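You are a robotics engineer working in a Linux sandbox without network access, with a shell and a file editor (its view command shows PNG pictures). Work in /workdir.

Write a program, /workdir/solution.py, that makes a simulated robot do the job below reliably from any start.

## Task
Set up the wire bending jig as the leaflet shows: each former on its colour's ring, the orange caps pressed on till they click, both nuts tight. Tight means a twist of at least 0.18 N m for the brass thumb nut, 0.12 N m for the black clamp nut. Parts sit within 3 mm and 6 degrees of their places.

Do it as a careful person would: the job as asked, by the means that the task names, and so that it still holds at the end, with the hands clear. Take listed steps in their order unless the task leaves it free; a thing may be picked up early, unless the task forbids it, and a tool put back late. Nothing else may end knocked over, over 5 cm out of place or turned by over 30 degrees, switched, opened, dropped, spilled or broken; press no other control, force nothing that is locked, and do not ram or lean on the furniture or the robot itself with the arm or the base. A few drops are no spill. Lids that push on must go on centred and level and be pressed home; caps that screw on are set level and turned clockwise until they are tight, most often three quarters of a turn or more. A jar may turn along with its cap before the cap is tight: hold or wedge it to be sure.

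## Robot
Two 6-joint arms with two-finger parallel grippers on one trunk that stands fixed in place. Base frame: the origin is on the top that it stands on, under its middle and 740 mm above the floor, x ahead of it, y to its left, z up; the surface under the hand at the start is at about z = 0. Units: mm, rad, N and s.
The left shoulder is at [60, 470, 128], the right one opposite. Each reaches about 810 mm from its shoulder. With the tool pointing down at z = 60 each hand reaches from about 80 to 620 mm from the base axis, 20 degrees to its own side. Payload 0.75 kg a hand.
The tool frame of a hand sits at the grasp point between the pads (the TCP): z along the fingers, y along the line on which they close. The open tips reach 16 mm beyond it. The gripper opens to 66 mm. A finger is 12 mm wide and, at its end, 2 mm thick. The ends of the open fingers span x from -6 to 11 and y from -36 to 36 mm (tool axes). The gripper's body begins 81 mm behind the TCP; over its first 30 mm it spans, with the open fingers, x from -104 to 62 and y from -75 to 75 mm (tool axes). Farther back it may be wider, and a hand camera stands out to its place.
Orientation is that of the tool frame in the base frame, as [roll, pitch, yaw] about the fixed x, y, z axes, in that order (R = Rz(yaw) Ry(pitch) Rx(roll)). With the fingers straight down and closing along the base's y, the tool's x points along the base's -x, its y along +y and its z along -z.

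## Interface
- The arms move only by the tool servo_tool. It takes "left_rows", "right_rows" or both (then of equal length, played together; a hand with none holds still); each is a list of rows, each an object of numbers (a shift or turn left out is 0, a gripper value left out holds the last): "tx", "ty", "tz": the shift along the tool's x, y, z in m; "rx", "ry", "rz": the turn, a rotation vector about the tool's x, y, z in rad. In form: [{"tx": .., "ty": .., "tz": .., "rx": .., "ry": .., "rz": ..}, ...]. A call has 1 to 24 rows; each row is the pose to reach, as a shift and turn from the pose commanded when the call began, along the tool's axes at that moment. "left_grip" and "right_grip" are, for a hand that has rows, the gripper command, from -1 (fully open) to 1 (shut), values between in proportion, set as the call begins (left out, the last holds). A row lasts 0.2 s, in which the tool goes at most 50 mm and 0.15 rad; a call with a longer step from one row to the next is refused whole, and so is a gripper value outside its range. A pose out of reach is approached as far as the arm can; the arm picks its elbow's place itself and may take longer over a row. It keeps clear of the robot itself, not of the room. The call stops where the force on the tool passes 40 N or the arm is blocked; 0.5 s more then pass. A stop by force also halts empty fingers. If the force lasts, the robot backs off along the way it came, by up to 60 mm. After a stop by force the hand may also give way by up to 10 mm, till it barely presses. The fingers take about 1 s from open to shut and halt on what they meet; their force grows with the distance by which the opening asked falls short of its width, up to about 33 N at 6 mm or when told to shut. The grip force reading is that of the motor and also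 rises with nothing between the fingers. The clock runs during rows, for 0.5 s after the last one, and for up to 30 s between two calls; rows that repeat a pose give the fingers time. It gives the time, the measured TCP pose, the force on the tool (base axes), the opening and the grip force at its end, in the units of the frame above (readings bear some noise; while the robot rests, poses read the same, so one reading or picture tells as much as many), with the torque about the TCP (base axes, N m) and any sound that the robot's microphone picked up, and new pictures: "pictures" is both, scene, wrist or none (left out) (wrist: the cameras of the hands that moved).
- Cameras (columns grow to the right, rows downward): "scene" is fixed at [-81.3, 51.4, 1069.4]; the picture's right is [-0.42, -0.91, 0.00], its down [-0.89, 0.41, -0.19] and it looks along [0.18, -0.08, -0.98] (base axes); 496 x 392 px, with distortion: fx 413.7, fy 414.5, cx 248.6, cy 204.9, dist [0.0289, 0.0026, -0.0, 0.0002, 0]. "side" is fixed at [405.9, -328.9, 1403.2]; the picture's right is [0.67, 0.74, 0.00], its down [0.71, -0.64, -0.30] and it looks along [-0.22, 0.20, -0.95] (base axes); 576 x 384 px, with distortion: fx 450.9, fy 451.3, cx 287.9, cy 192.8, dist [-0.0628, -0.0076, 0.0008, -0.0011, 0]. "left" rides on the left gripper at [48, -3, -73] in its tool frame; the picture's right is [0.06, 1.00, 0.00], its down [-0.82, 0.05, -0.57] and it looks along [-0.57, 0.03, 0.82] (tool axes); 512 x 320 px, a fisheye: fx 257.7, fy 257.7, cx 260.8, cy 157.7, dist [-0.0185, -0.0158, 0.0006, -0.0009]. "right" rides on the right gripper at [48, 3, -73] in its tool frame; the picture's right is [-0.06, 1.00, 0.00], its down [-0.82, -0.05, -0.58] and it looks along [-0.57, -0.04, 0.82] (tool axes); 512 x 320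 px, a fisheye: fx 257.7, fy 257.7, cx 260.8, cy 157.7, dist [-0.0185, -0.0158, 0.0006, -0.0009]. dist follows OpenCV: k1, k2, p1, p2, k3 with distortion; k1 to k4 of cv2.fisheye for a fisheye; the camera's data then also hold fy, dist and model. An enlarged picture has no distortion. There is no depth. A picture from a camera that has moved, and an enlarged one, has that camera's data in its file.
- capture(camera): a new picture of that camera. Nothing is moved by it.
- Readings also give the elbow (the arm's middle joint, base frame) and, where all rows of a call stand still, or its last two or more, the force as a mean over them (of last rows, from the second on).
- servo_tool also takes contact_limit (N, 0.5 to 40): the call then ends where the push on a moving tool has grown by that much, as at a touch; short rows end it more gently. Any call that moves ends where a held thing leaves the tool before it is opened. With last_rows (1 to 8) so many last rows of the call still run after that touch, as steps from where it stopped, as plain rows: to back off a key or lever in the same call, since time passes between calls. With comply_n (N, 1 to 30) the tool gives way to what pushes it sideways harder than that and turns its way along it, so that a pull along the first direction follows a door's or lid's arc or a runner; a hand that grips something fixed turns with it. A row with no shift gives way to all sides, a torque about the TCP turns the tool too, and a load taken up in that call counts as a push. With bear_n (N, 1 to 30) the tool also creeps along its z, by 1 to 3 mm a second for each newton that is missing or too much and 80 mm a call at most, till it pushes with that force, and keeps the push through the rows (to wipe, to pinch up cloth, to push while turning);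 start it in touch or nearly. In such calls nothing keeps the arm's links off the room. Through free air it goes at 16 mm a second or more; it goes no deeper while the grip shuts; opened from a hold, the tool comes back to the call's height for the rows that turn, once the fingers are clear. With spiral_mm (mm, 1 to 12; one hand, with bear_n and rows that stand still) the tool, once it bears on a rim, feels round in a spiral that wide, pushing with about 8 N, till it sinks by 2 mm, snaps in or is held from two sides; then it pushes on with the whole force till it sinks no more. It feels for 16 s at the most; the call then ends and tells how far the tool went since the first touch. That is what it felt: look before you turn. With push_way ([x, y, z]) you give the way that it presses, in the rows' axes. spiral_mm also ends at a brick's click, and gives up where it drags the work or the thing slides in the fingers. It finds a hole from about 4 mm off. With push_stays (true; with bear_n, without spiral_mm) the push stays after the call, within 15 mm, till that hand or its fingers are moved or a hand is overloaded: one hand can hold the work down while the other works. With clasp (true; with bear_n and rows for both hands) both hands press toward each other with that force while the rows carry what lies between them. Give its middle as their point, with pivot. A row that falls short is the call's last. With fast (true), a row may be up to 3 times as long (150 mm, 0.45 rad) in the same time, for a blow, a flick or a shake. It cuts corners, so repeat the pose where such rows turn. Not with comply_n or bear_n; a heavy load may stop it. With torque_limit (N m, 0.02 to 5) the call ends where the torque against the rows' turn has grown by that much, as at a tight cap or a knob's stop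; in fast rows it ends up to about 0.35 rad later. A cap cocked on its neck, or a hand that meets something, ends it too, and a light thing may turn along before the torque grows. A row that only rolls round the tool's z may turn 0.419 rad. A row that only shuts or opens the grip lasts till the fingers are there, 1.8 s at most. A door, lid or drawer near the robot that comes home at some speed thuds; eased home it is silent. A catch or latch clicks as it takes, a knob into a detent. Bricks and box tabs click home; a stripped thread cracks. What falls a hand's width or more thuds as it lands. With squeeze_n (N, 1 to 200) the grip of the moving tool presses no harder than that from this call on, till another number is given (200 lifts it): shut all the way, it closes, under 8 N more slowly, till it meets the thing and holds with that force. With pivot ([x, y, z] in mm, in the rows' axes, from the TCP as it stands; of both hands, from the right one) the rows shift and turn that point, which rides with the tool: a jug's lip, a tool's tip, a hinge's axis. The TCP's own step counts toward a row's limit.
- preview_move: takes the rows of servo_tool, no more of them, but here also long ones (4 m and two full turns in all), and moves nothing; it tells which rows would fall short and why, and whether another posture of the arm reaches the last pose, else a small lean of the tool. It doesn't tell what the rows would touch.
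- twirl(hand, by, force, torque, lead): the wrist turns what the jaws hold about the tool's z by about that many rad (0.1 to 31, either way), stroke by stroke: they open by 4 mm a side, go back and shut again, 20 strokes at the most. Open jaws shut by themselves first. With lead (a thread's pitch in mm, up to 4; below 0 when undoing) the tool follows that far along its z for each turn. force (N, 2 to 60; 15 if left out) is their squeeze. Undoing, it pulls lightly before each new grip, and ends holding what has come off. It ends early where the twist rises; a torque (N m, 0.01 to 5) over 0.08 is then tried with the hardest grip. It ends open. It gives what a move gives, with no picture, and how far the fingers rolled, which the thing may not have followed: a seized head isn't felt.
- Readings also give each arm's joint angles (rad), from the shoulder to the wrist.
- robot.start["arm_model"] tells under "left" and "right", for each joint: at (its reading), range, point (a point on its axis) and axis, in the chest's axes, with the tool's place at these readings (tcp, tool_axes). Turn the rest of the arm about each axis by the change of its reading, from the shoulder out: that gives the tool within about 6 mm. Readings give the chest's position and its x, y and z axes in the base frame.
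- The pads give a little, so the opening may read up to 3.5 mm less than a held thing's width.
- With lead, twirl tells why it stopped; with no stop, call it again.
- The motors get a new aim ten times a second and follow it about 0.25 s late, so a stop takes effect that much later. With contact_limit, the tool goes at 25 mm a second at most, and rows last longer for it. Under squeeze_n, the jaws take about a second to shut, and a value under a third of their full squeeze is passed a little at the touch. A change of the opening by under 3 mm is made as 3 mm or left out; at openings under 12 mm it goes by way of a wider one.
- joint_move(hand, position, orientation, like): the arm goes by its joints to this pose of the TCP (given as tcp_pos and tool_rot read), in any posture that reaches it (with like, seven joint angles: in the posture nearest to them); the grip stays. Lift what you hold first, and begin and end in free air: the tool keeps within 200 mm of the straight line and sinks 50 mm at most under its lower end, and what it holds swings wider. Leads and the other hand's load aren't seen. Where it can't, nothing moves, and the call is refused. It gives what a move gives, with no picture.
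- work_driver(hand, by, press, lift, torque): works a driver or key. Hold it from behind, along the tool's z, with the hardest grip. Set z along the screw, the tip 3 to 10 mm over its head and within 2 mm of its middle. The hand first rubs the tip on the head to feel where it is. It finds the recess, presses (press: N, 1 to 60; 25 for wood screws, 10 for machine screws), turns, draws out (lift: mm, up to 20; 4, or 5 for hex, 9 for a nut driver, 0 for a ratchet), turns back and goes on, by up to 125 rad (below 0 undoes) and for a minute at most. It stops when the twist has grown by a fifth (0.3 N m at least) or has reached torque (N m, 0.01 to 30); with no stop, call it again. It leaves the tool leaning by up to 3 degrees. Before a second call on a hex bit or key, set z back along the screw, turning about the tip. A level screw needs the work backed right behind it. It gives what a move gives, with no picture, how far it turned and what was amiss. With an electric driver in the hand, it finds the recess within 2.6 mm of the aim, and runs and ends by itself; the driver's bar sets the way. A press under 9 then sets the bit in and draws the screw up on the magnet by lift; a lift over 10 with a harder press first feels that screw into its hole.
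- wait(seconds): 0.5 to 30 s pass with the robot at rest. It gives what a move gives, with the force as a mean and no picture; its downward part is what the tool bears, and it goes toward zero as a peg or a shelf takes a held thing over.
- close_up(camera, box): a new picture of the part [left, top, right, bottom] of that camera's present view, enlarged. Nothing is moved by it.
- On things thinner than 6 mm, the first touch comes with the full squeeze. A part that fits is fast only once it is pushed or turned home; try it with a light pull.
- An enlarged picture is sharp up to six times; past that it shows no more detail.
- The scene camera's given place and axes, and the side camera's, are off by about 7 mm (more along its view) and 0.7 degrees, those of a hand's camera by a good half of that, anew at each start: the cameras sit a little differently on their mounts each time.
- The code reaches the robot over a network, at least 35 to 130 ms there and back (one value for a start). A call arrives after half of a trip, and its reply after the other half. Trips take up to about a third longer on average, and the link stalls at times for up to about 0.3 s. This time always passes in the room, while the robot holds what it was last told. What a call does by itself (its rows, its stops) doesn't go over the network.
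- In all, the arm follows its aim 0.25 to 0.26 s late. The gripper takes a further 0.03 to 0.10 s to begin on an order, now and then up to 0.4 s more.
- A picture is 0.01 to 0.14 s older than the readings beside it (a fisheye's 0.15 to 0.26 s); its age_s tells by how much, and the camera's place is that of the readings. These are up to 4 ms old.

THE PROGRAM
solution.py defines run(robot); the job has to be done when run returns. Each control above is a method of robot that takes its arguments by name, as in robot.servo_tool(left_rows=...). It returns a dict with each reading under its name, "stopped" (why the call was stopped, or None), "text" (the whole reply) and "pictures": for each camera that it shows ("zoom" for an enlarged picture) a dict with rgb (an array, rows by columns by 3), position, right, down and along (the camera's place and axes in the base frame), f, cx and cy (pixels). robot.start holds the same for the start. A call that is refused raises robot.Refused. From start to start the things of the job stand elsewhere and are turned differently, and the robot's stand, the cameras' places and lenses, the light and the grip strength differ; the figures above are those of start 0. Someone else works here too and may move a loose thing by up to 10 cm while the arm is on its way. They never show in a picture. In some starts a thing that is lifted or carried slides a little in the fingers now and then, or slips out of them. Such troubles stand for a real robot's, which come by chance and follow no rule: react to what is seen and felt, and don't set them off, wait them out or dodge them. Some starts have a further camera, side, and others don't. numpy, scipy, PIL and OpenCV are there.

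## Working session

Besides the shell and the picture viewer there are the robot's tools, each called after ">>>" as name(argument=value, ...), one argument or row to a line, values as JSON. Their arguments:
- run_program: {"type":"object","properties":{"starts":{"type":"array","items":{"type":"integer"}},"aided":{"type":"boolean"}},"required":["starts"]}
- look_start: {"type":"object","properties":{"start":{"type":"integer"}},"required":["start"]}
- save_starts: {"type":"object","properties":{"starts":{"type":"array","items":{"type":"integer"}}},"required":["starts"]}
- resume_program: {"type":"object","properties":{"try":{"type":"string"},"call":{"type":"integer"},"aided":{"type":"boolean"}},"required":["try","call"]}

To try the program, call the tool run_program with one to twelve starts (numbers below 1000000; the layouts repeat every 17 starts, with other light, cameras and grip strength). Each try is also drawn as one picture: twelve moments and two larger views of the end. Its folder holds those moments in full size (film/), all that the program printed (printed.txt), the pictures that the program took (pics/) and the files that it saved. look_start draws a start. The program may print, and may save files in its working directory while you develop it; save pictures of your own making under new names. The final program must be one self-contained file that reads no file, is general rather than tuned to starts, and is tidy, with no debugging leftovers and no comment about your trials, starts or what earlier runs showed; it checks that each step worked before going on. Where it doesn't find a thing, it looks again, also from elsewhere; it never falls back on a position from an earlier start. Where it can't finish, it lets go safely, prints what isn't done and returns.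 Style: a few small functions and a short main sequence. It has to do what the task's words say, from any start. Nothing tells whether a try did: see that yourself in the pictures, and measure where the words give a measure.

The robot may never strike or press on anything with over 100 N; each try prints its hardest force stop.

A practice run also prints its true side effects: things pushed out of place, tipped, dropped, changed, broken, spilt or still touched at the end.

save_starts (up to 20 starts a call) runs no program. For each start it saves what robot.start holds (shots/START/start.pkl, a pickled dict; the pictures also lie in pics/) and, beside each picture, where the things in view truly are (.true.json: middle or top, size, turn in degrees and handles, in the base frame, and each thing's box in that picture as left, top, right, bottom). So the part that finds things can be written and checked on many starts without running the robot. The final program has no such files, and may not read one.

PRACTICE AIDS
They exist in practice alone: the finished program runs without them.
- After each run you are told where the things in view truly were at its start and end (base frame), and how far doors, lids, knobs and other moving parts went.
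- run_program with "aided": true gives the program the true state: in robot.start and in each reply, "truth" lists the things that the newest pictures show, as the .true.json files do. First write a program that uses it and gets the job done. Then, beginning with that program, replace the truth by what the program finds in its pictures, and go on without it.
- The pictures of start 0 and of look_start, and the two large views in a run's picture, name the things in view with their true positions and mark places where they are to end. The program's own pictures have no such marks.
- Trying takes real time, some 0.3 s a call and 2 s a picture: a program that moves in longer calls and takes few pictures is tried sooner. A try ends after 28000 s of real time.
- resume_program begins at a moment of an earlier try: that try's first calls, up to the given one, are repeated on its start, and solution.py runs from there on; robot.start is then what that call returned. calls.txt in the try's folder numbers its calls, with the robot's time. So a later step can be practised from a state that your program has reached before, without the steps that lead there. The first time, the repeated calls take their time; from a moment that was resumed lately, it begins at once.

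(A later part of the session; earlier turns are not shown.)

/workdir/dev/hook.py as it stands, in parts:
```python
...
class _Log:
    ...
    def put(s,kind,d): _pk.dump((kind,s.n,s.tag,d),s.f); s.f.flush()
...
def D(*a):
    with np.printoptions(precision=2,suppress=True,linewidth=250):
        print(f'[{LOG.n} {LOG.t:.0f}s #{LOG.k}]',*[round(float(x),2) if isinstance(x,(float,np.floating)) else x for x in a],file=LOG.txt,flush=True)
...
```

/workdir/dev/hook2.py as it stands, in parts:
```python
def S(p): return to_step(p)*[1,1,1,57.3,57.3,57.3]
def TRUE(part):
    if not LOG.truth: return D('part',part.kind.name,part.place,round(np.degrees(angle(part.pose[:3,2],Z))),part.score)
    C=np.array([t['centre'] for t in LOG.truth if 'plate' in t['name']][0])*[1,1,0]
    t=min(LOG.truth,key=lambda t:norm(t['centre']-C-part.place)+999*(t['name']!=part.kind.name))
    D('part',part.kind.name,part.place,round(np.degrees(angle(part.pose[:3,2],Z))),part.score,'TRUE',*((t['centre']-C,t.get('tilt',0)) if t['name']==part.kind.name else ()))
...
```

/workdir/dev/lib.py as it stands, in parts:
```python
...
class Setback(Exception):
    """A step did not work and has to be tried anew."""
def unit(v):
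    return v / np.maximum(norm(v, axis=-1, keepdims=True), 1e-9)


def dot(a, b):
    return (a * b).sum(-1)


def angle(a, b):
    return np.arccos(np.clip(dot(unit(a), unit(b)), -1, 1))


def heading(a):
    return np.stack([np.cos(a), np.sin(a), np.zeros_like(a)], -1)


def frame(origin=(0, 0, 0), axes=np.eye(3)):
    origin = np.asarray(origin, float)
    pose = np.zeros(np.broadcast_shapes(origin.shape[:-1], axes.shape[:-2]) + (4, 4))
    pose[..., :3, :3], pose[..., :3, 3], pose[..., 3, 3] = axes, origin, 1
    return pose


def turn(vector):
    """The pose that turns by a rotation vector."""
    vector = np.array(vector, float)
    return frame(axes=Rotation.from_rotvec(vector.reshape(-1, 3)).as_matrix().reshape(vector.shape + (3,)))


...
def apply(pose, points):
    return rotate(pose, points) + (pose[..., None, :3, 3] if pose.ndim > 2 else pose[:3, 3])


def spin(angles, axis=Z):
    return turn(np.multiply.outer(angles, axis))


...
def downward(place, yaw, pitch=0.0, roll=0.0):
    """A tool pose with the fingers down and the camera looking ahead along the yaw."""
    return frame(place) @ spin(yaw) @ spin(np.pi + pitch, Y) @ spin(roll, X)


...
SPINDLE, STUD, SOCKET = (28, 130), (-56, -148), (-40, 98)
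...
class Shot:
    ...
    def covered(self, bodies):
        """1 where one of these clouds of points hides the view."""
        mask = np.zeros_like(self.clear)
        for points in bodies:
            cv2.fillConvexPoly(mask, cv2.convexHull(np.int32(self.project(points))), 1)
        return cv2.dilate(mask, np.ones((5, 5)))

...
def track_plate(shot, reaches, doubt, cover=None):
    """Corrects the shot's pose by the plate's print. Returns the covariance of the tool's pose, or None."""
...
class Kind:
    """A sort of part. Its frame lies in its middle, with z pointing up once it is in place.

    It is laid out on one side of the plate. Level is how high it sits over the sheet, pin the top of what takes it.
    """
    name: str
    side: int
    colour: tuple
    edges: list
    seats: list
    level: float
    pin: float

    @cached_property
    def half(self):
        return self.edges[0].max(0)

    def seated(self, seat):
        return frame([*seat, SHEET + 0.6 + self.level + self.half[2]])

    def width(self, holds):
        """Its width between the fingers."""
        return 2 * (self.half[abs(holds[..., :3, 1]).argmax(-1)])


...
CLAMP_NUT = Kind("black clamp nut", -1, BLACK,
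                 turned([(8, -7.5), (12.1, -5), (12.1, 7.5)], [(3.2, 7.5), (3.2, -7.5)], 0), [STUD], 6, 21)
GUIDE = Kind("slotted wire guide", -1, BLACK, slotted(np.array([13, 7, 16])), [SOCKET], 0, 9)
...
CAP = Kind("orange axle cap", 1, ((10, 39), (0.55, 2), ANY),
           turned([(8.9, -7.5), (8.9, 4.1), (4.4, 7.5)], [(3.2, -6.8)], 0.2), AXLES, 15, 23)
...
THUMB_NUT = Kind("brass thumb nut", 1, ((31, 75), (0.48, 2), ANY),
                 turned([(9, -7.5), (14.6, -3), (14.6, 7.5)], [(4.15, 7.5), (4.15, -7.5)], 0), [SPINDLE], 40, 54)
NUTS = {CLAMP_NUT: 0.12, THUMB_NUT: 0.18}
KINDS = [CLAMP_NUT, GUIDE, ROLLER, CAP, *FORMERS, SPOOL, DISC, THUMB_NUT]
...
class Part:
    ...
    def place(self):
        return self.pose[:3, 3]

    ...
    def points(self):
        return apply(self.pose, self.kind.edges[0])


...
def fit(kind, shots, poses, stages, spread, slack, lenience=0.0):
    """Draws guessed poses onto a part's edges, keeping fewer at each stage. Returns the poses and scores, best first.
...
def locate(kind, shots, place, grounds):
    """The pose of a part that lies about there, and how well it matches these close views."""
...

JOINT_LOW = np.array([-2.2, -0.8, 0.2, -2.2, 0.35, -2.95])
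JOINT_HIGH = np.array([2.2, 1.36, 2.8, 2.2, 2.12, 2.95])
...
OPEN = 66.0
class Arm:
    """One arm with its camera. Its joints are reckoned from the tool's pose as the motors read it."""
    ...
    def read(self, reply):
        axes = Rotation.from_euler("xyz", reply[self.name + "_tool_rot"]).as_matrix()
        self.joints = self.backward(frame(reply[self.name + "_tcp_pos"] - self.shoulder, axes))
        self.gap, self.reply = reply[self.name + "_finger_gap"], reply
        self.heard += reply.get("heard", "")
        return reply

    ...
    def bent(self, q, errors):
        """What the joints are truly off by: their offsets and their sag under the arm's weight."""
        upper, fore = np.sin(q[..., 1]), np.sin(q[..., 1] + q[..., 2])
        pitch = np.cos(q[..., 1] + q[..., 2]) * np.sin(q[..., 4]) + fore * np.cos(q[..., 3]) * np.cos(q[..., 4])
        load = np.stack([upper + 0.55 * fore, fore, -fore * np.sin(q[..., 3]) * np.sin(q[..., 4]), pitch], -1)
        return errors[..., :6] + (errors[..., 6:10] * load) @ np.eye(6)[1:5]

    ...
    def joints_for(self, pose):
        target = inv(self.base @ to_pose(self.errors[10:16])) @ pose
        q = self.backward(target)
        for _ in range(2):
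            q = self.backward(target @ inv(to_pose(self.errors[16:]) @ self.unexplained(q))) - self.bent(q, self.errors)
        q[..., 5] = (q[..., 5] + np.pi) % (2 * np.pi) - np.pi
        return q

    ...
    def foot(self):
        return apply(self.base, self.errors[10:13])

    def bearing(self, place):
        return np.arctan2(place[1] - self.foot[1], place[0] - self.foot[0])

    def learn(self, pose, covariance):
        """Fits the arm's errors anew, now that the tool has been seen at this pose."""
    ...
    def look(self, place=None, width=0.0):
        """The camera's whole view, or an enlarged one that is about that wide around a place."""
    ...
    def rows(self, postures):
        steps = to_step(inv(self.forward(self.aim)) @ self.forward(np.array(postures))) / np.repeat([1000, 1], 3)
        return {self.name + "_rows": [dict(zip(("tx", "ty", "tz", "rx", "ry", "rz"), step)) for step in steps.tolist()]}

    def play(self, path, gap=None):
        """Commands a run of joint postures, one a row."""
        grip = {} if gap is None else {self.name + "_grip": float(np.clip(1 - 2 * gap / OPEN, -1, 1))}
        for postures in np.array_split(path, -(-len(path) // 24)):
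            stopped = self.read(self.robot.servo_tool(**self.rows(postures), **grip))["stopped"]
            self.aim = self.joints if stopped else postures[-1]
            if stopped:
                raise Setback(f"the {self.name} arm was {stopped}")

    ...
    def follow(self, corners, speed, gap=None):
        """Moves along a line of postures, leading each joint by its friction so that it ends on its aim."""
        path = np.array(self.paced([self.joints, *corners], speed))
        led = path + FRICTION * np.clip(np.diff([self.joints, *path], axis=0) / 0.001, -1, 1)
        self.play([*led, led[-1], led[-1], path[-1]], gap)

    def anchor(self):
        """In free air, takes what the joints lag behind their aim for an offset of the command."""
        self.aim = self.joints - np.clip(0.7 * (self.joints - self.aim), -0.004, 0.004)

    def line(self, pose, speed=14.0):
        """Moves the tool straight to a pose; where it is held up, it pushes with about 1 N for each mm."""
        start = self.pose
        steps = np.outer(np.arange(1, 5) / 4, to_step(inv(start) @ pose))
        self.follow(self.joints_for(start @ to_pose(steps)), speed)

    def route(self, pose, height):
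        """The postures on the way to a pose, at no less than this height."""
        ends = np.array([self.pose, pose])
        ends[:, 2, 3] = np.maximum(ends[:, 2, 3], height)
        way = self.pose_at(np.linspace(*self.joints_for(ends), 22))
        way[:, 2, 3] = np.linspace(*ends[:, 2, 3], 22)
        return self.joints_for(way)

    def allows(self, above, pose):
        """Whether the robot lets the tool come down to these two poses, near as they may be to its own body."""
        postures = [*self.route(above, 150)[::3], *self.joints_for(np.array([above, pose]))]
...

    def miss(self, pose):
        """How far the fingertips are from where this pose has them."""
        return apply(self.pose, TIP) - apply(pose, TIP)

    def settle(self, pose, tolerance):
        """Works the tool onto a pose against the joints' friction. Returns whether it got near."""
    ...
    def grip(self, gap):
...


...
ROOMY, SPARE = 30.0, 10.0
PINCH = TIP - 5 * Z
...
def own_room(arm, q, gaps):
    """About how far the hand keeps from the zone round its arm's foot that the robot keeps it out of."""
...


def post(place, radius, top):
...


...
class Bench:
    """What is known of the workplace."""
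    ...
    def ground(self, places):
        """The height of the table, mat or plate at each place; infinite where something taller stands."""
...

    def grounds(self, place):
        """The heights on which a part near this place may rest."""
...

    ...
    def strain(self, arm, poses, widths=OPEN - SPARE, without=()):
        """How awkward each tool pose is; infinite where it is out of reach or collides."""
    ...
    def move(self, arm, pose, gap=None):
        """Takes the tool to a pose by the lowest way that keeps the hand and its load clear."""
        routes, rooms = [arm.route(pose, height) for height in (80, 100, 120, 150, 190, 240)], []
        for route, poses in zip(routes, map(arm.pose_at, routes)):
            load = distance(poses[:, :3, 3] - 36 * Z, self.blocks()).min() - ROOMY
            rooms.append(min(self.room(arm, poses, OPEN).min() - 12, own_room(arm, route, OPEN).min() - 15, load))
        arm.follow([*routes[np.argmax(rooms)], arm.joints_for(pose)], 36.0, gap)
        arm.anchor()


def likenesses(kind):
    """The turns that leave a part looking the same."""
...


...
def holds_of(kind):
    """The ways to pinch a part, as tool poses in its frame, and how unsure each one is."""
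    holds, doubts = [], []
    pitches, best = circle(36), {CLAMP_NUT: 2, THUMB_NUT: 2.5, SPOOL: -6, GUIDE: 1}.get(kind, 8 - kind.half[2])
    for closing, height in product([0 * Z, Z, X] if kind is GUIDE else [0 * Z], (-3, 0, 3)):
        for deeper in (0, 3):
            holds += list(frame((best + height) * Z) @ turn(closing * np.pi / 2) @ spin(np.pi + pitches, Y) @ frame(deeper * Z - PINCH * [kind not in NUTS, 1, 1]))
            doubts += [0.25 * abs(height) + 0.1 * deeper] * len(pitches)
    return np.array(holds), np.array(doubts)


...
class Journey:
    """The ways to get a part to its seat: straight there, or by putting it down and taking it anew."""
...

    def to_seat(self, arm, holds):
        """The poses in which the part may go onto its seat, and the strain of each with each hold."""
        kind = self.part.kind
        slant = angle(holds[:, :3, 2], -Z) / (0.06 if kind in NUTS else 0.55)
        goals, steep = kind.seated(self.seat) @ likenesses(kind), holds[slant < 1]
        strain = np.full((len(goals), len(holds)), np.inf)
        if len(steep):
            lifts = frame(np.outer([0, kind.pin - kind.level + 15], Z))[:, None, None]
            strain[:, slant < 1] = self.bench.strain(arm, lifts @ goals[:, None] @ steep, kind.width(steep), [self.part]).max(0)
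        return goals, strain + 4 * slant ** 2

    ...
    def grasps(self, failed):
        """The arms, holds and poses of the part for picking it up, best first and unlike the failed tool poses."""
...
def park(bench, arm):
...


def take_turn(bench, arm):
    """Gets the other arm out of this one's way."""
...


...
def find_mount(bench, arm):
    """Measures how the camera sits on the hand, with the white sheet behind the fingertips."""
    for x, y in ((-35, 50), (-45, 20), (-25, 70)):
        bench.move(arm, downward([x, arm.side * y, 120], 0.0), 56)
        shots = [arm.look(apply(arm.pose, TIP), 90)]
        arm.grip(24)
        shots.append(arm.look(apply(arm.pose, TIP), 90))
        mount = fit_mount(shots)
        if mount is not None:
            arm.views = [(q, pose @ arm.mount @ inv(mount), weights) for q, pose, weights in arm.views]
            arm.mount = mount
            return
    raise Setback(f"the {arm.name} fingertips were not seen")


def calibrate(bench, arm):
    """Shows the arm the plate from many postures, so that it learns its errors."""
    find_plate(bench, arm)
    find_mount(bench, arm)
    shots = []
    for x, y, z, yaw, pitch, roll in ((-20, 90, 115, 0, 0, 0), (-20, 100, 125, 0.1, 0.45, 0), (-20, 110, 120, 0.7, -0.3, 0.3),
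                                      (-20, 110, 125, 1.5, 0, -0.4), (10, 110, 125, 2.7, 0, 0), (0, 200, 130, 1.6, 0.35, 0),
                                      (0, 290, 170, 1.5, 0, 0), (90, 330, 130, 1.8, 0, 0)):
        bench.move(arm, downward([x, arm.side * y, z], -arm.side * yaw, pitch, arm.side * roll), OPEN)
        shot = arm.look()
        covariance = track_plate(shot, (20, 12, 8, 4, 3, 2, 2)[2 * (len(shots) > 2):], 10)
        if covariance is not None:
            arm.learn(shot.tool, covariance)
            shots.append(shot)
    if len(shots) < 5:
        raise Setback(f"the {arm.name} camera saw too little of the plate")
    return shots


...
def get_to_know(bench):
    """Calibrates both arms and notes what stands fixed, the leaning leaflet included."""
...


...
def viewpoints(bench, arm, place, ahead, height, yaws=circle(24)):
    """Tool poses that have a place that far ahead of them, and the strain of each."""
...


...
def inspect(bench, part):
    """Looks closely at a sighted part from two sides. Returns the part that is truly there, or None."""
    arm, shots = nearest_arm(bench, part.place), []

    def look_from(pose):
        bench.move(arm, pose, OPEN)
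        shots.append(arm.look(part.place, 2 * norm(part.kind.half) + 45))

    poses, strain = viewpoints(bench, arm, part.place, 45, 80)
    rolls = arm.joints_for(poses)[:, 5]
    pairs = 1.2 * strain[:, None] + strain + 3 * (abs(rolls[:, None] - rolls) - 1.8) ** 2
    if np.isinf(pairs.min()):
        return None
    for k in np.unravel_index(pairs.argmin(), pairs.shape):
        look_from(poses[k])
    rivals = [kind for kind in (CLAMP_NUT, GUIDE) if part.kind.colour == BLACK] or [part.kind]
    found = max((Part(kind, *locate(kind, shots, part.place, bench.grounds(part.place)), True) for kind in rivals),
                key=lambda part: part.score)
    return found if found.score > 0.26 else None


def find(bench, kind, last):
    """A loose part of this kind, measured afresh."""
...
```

```bash
cd /workdir
cat > src/h_job.py <<'E'


# ---------------------------------------------------------------- handling

FINE = ((4, 12), (2.5, 6), (1.8, 3), (1.2, 1), (0.9, 1), (0.7, 1))
PECKS = 0.6 * np.sqrt(np.arange(9))[:, None] * heading(2.4 * np.arange(9))
ROLL_END = 2.85


def resight(arm, part, spread):
    """The part's pose as the arm sees it from where it is, and how well it matches."""
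    shot = arm.look(part.place, 2 * norm(part.kind.half) + 30)
    (pose,), (score,) = fit(part.kind, [shot], part.pose[None], FINE[:4], [*spread, 0.003, 0.003, 0.03], 0.01, 0.2)
    return pose, score


def approach(bench, journey, failed):
    """Brings open fingers over the part, for the best grasp that the robot allows. Returns the arm and the hold."""
    part = journey.part
    for arm, hold, pose in journey.grasps(failed):
        above, gap = pose @ hold @ frame(-(part.kind.half[2] + 18) * Z), part.kind.width(hold) + SPARE
        if abs(arm.gap - gap) > 3:
            arm.grip(gap)
        if arm.allows(above, pose @ hold):
            bench.move(take_turn(bench, arm), above)
            part.pose = pose
            return arm, hold
    raise Setback("no way was found to take it")


def grasp(arm, part, hold):
    """Closes the fingers on the part."""
    pose, score = resight(arm, part, (3, 3, 1.5))
    if score < 0.18:
        raise Setback("it is no longer where it was")
    part.pose = pose
    arm.line(pose @ hold, 9)
    if not arm.settle(pose @ hold, 0.9):
        raise Setback("the fingers did not get round it")
    pinch(arm, part.kind.width(hold))


def pinch(arm, width):
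    arm.grip(0)
    if not -4.5 < arm.gap - width < 2.5:
        raise Setback("the fingers missed it")


def measure_hold(arm, kind, hold):
    """How the part truly sits in the fingers: about as before, unless it shows clearly to have slid."""
    held = inv(hold)
    shot = arm.look(apply(arm.pose, held[:3, 3]), 2 * norm(kind.half) + 25)
    shot.pose = shot.mount
    slips = np.array([frame(PINCH + [x, 0, z]) @ turn(tilt * Y) @ frame(-PINCH)
                      for x, z, tilt in product((0, -4, 4), (0, -4, 4), (0, -0.3, 0.3))])
    (firm,), (score,) = fit(kind, [shot], held[None], FINE[1:], [1, 0.3, 1, 0.004, 0.004, 0.004], 0.01, 0.4)
    (slid,), (rival,) = fit(kind, [shot], slips @ held, FINE, [3, 0.3, 3, 0.01, 0.2, 0.01], 0.01, 0.4)
    D('hold',score,(firm-held)[:3,3],'slid',rival,(slid-held)[:3,3],S(slid@hold)[4]); LOG.put('held',(LOG.k,kind.name,slid if rival > 1.15 * score+0.02 else firm,held))  # DEV
    if arm.gap < 5 or max(score, rival) < 0.07:
        raise Setback("it was not seen in the fingers")
    return inv(slid if rival > 1.15 * score + 0.02 else firm)


def sight_plate(bench, arm):
    """Has the arm learn from a view of the plate where it is now."""
    shot = arm.look()
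    covariance = track_plate(shot, (6, 4, 3, 2, 2), 1.5, shot.covered([part.points for part in bench.parts]))
    if covariance is not None:
        arm.learn(shot.tool, covariance)


def carry(bench, journey, arm, hold):
    """Takes the part over its seat, or over a place where it is to be taken anew. Returns its goal and the hold."""
    kind = journey.part.kind
    arm.line(frame(30 * Z) @ arm.pose)
    hold = measure_hold(arm, kind, hold)
    for _ in range(3):
        goal = journey.goal(arm, hold)
        hover = frame((kind.pin - kind.level + 3 if journey.on_pin(goal) else 5) * Z) @ goal
        bench.move(arm, frame(7 * Z) @ hover @ hold)
        planned, hold = hold, measure_hold(arm, kind, hold)
        if angle(planned[:3, 2], hold[:3, 2]) < 0.1:
            if journey.on_pin(goal):
                journey.part.pose = arm.pose @ inv(hold)
                sight_plate(bench, arm)
            arm.line(hover @ hold, 4)
            arm.settle(hover @ hold, 0.45 if journey.on_pin(goal) else 2)
            return goal, hold
    raise Setback("it keeps sliding in the fingers")


def sink(arm, target):
    """Lowers the tool in short steps till it has this pose or is held up. Returns the height that is left."""
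    height, before = arm.miss(target)[2], np.inf
    while 1 < height < before - 1.5:
        arm.line(frame(max(height - 6, -1.5) * Z) @ target, 4)
        height, before = arm.miss(target)[2], height
        D('  sink',arm.miss(target),arm.reply[arm.name+'_ft_force'],arm.gap)  # DEV
    return height


def thread(arm, target):
    """Feels the part down its pin, trying a little to the side wherever it meets a rim."""
    for shift, next_shift in zip(PECKS, PECKS[1:]):
        height = sink(arm, frame(shift) @ target)
        if height < 4:
            return
        D('PECK',height)  # DEV
        arm.line(frame(shift + (height + 3) * Z) @ target)
        arm.settle(frame(next_shift + (height + 2.5) * Z) @ target, 0.45)
    raise Setback("it would not go down")


def press(arm, target):
    """Pushes a cap on till it clicks."""
    for beyond in (3, 6, 9, 12, 15):
        if "snap" not in arm.heard:
            arm.line(frame(-beyond * Z) @ target, 4)
            D('  press',beyond,arm.miss(target),arm.reply[arm.name+'_ft_force'])  # DEV
    if "snap" not in arm.heard:
        raise Setback("it did not click")


class Spanner:
    """An arm that turns a nut down its thread."""

    def __init__(self, arm, kind, seated, hold):
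        self.arm, self.kind, self.seated, self.hold = arm, kind, seated, hold
        self.first, self.height = arm.joints_for(seated @ hold)[5], arm.miss(seated @ hold)[2]
        self.idle = [0.1]

    def poses(self, rolls, lift=0.0):
        """The tool's poses on the nut for these angles of the wrist's last joint."""
        return frame((max(self.height, 0) + lift) * Z) @ self.seated @ spin(self.first - rolls) @ self.hold

    def turn_by(self, amount, **limit):
        """Turns the nut clockwise under a light push. Returns the twist that is read then."""
        arm, start = self.arm, self.arm.joints[5]
        rolls = start + np.minimum(np.arange(0.11, amount + 0.4, 0.11), amount)
        arm.play(arm.joints_for(self.poses(rolls, -2)), **limit)
        self.height -= self.kind.pitch * (arm.joints[5] - start) / (2 * np.pi)
        D('  roll',amount,arm.joints[5],self.height,'M',arm.reply[arm.name+'_moment'][2],arm.gap,arm.miss(self.poses(arm.joints[5])))  # DEV
        return arm.reply[arm.name + "_moment"][2]

    def stroke(self):
        """Turns as far as the wrist goes or the nut lets it. Returns the twist that the nut stood up to."""
        while self.arm.joints[5] < ROLL_END - 0.35:
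            twist = self.turn_by(min(1.9, ROLL_END - 0.2 - self.arm.joints[5]), torque_limit=0.1)
            if self.arm.reply["stopped"] or twist > np.median(self.idle) + 0.15:
                return np.mean(sorted(self.turn_by(0.05) for _ in range(5))[2:]) - np.median(self.idle)
            self.idle.append(twist)
        return 0.0

    def grip_anew(self):
        arm, width = self.arm, self.kind.width(self.hold)
        arm.grip(width + SPARE)
        arm.follow(arm.joints_for(self.poses(np.linspace(arm.joints[5], -ROLL_END, 12))), 14)
        arm.anchor()
        if not arm.settle(self.poses(-ROLL_END), 0.8):
            raise Setback("the fingers did not get round it")
        pinch(arm, width)

    def tighten(self):
        for _ in range(12):
            if self.stroke() > 1.15 * self.kind.torque and self.height < 2.5:
                return
            self.grip_anew()
        raise Setback("it did not get tight")


def put_back(bench, arm, pose):
    """Sets what the fingers hold down where they took it."""
    if arm.gap > 5:
        bench.move(arm, frame(15 * Z) @ pose)
        sink(arm, pose)


def let_go(arm):
    arm.grip(min(arm.gap + SPARE + 2, OPEN))
    arm.line(frame(35 * Z) @ arm.pose)


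def deliver(bench, journey, arm, hold):
    """Gets the grasped part onto its pin, or onto free ground. Returns the hold that it then has."""
    part, origin = journey.part, arm.pose
    try:
        goal, hold = carry(bench, journey, arm, hold)
        if journey.on_pin(goal):
            thread(arm, frame(THREAD_TURNS * part.kind.pitch * Z) @ goal @ hold)
        elif sink(arm, goal @ hold) > 6:
            bench.fixed.append(post(goal[:3, 3], 10, goal[2, 3]))
            raise Setback("something lies where it was to be put down")
    except Setback:
        put_back(bench, arm, origin)
        part.pose = arm.pose @ inv(hold)
        raise
    part.pose = goal
    return hold


def handle(bench, journey, failed):
    """Takes the part once. Returns whether it went home, and notes if it is then seen in its place."""
    part, kind = journey.part, journey.part.kind
    arm, hold = approach(bench, journey, failed)
    failed.append(arm.pose)
    try:
        grasp(arm, part, hold)
        arm.heard = ""
        if not (journey.on_pin(part.pose) and kind.torque):
            hold = deliver(bench, journey, arm, hold)
        if journey.on_pin(part.pose):
            part.pose = journey.nearest_seat(part.pose)
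            if kind is CAP:
                press(arm, part.pose @ hold)
            if kind.torque:
                Spanner(arm, kind, part.pose, hold).tighten()
    finally:
        let_go(arm)
    failed.pop()
    if not journey.on_pin(part.pose):
        return False
    pose, score = resight(arm, part, (1, 1, 3))
    part.placed = score > 0.12 and journey.on_seat(pose)
    return True


def fit_part(bench, kind, seat):
    """Gets one part home, in as many goes as it takes to turn it upright and to make up for mishaps."""
    last, failed, home = None, [], False
    for _ in range(10):
        part = find(bench, kind, last)
        journey = Journey(bench, part, seat)
        part.placed = home and journey.on_seat(part.pose)
        try:
            home = part.placed or handle(bench, journey, failed)
        except Setback as setback:
            print(f"Trying the {kind.name} again: {setback}.")
            D('SETBACK',setback)  # DEV
            home = False
        if part.placed:
            return
        last, part.score = part.place, 1.0
    raise Setback(f"the {kind.name} could not be fitted")


def run(robot):
    bench = Bench([Arm(robot, "left"), Arm(robot, "right")])
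    steps = [(kind, seat) for kind in KINDS for seat in kind.seats]
    steps = [s for s in steps if s[0] in ORDER]  # DEV
    try:
        get_to_know(bench)
        while steps:
            fit_part(bench, *steps[0])
            steps.pop(0)
        print("The jig is set up.")
    except (Setback, robot.Refused) as setback:
        print(f"Stopped: {setback}. Not fitted:", ", ".join(kind.name for kind, _ in steps))
    for arm in bench.arms:
        park(bench, arm)
ORDER=KINDS  # DEV
E
python3 - <<'E'
def sub(p,*pairs):
    s=open(p).read()
    for a,b in pairs:
        assert s.count(a)==1,(p,a,s.count(a))
        s=s.replace(a,b)
    open(p,'w').write(s)
open('/workdir/dev/ed.py','w').write('''def sub(p,*pairs):
    p='/workdir/src/'+p if '/' not in p else p
    s=open(p).read()
    for a,b in pairs:
        assert s.count(a)==1,(p,a,s.count(a))
        s=s.replace(a,b)
    open(p,'w').write(s)
''')
sub('src/c_parts.py',("    pin: float\n","    pin: float\n    pitch: float = 0.0\n    torque: float = 0.0\n"),
 ("[STUD], 6, 21)","[STUD], 5.3, 21, 1.0, 0.12)"),("[SPINDLE], 40, 54)","[SPINDLE], 39.8, 54, 1.25, 0.18)"),
 ("NUTS = {CLAMP_NUT: 0.12, THUMB_NUT: 0.18}","THREAD_TURNS = 6"),
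 ("pin the top of what takes it.\n","pin the top of what takes it.\n    A nut has the pitch of its thread and the torque at which it is tight.\n"))
sub('src/e_plan.py',("[kind not in NUTS, 1, 1]","[not kind.torque, 1, 1]"),("0.06 if kind in NUTS else","0.06 if kind.torque else"),
 ("own_room(arm, route, OPEN).min() - 15, load))","own_room(arm, route, OPEN).min() - 15, load,\n                             200 * (route[:, 2].min() - JOINT_LOW[2])))"),
 ('''    def to_seat(self''','''    def on_pin(self, pose):
        return norm(pose[:2, 3] - self.seat) < 3 and pose[2, 2] > 0.97

    def on_seat(self, pose):
        return self.on_pin(pose) and abs(pose[2, 3] - self.part.kind.seated(self.seat)[2, 3]) < 2.5

    def nearest_seat(self, pose):
        seats = self.part.kind.seated(self.seat) @ likenesses(self.part.kind)
        return seats[dot(seats[:, :3, 0], pose[:3, 0]).argmax()]

    def to_seat(self'''))
sub('src/d_arm.py',("[-2.2, -0.8, 0.2,","[-2.2, -0.8, 0.3,"),
 ("def play(self, path, gap=None):","def play(self, path, gap=None, **limit):"),("**self.rows(postures), **grip))","**self.rows(postures), **grip, **limit))"),
 ("            if stopped:\n","            if stopped and \"torque grew\" not in stopped:\n"),
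 ('''    def bearing(self, place):
        return np.arctan2(place[1] - self.foot[1], place[0] - self.foot[0])
''','''    def drawn_in(self, pose):
        """The pose, moved toward the arm's foot till the elbow is well bent."""
        while self.joints_for(pose)[2] < 0.7:
            pose = frame(10 * unit(self.foot - pose[:3, 3]) * [1, 1, 0]) @ pose
        return pose
'''))
sub('src/f_start.py',("bench.move(arm, downward([x, arm.side * y, 120], 0.0), 56)","bench.move(arm, arm.drawn_in(downward([x, arm.side * y, 120], 0.0)), 56)"),
 ("bench.move(arm, downward([x, arm.side * y, z], -arm.side * yaw, pitch, arm.side * roll), OPEN)","bench.move(arm, arm.drawn_in(downward([x, arm.side * y, z], -arm.side * yaw, pitch, arm.side * roll)), OPEN)"))
sub('src/g_find.py',("viewpoints(bench, arm, part.place, 45, 80)","viewpoints(bench, arm, part.place, 45, np.clip(part.place[2] + 55, 80, 120))"),
 ("    found = max((Part(kind, *locate(kind, shots, part.place, bench.grounds(part.place)), True)","    grounds, bottom = bench.grounds(part.place), part.points[:, 2].min()\n    grounds = [*grounds, bottom] if part.inspected and bottom > max(grounds) + 3 else grounds\n    found = max((Part(kind, *locate(kind, shots, part.place, grounds), True)"))
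E
cat > build.sh <<'E'
#!/bin/bash
# ./build.sh            -> final program;  ./build.sh dev [extra.py] -> with logging hook
cd /workdir
if [ "$1" = dev ]; then (echo 'import os; os.environ["OPENBLAS_NUM_THREADS"]="1"'; cat src/*.py $2 dev/hook.py; cat dev/hook2.py 2>/dev/null) > solution.py; else cat src/*.py | grep -v '# DEV$' > solution.py; fi
cat src/*.py | grep -v '# DEV$' > dev/lib.py; python3 -c "import ast;ast.parse(open('solution.py').read());ast.parse(open('dev/lib.py').read())"
E
cat >> dev/hook2.py <<'E'
def _wrap(name,after=None,before=None,cls=None):
    f=getattr(cls,name) if cls else globals()[name]
    def g(*a,**k):
        if before: before(*a,**k)
        r=f(*a,**k)
        if after: after(r,*a,**k)
        return r
    if cls: setattr(cls,name,g)
    else: globals()[name]=g
def _b(bench,kind,seat): LOG.tag=kind.name; D('=====',kind.name)
_wrap('fit_part',before=_b)
_wrap('find',lambda r,*a:TRUE(r))
_wrap('resight',lambda r,arm,part,spread:D('resight',r[1],(r[0]-part.pose)[:3,3]))
def _a(r,bench,journey,failed):
    arm,hold=r; part=journey.part; t=part.pose@hold
    D('grasp',arm.name,'strain',bench.strain(arm,t[None],part.kind.width(hold),[part])[0],'lean',np.degrees(angle(t[:3,2],-Z)),'slant',np.degrees(angle(hold[:3,2],-Z)),'own',own_room(arm,arm.joints_for(t)[None],arm.gap)[0])
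_wrap('approach',_a)
_wrap('grasp',lambda r,arm,part,hold:D('gripped',arm.gap,part.kind.width(hold),S(inv(part.pose@hold)@arm.pose)))
def _c(r,bench,journey,arm,_):
    goal,hold=r; t=goal@hold
    D('goal',goal[:3,3],goal[:3,2],'lean',np.degrees(angle(t[:3,2],-Z)),'strain',bench.strain(arm,t[None],journey.part.kind.width(hold),[journey.part])[0],'miss',arm.miss(t),'elbow',arm.joints[2])
_wrap('carry',_c)
_wrap('stroke',lambda r,s:D('stroke',r,s.height,np.median(s.idle)),cls=Spanner)
_wrap('settle',lambda r,arm,pose,tol:r or D('UNSETTLED',arm.miss(pose),arm.gap),cls=Arm)
E
./build.sh dev
```

```text
(no output)
```

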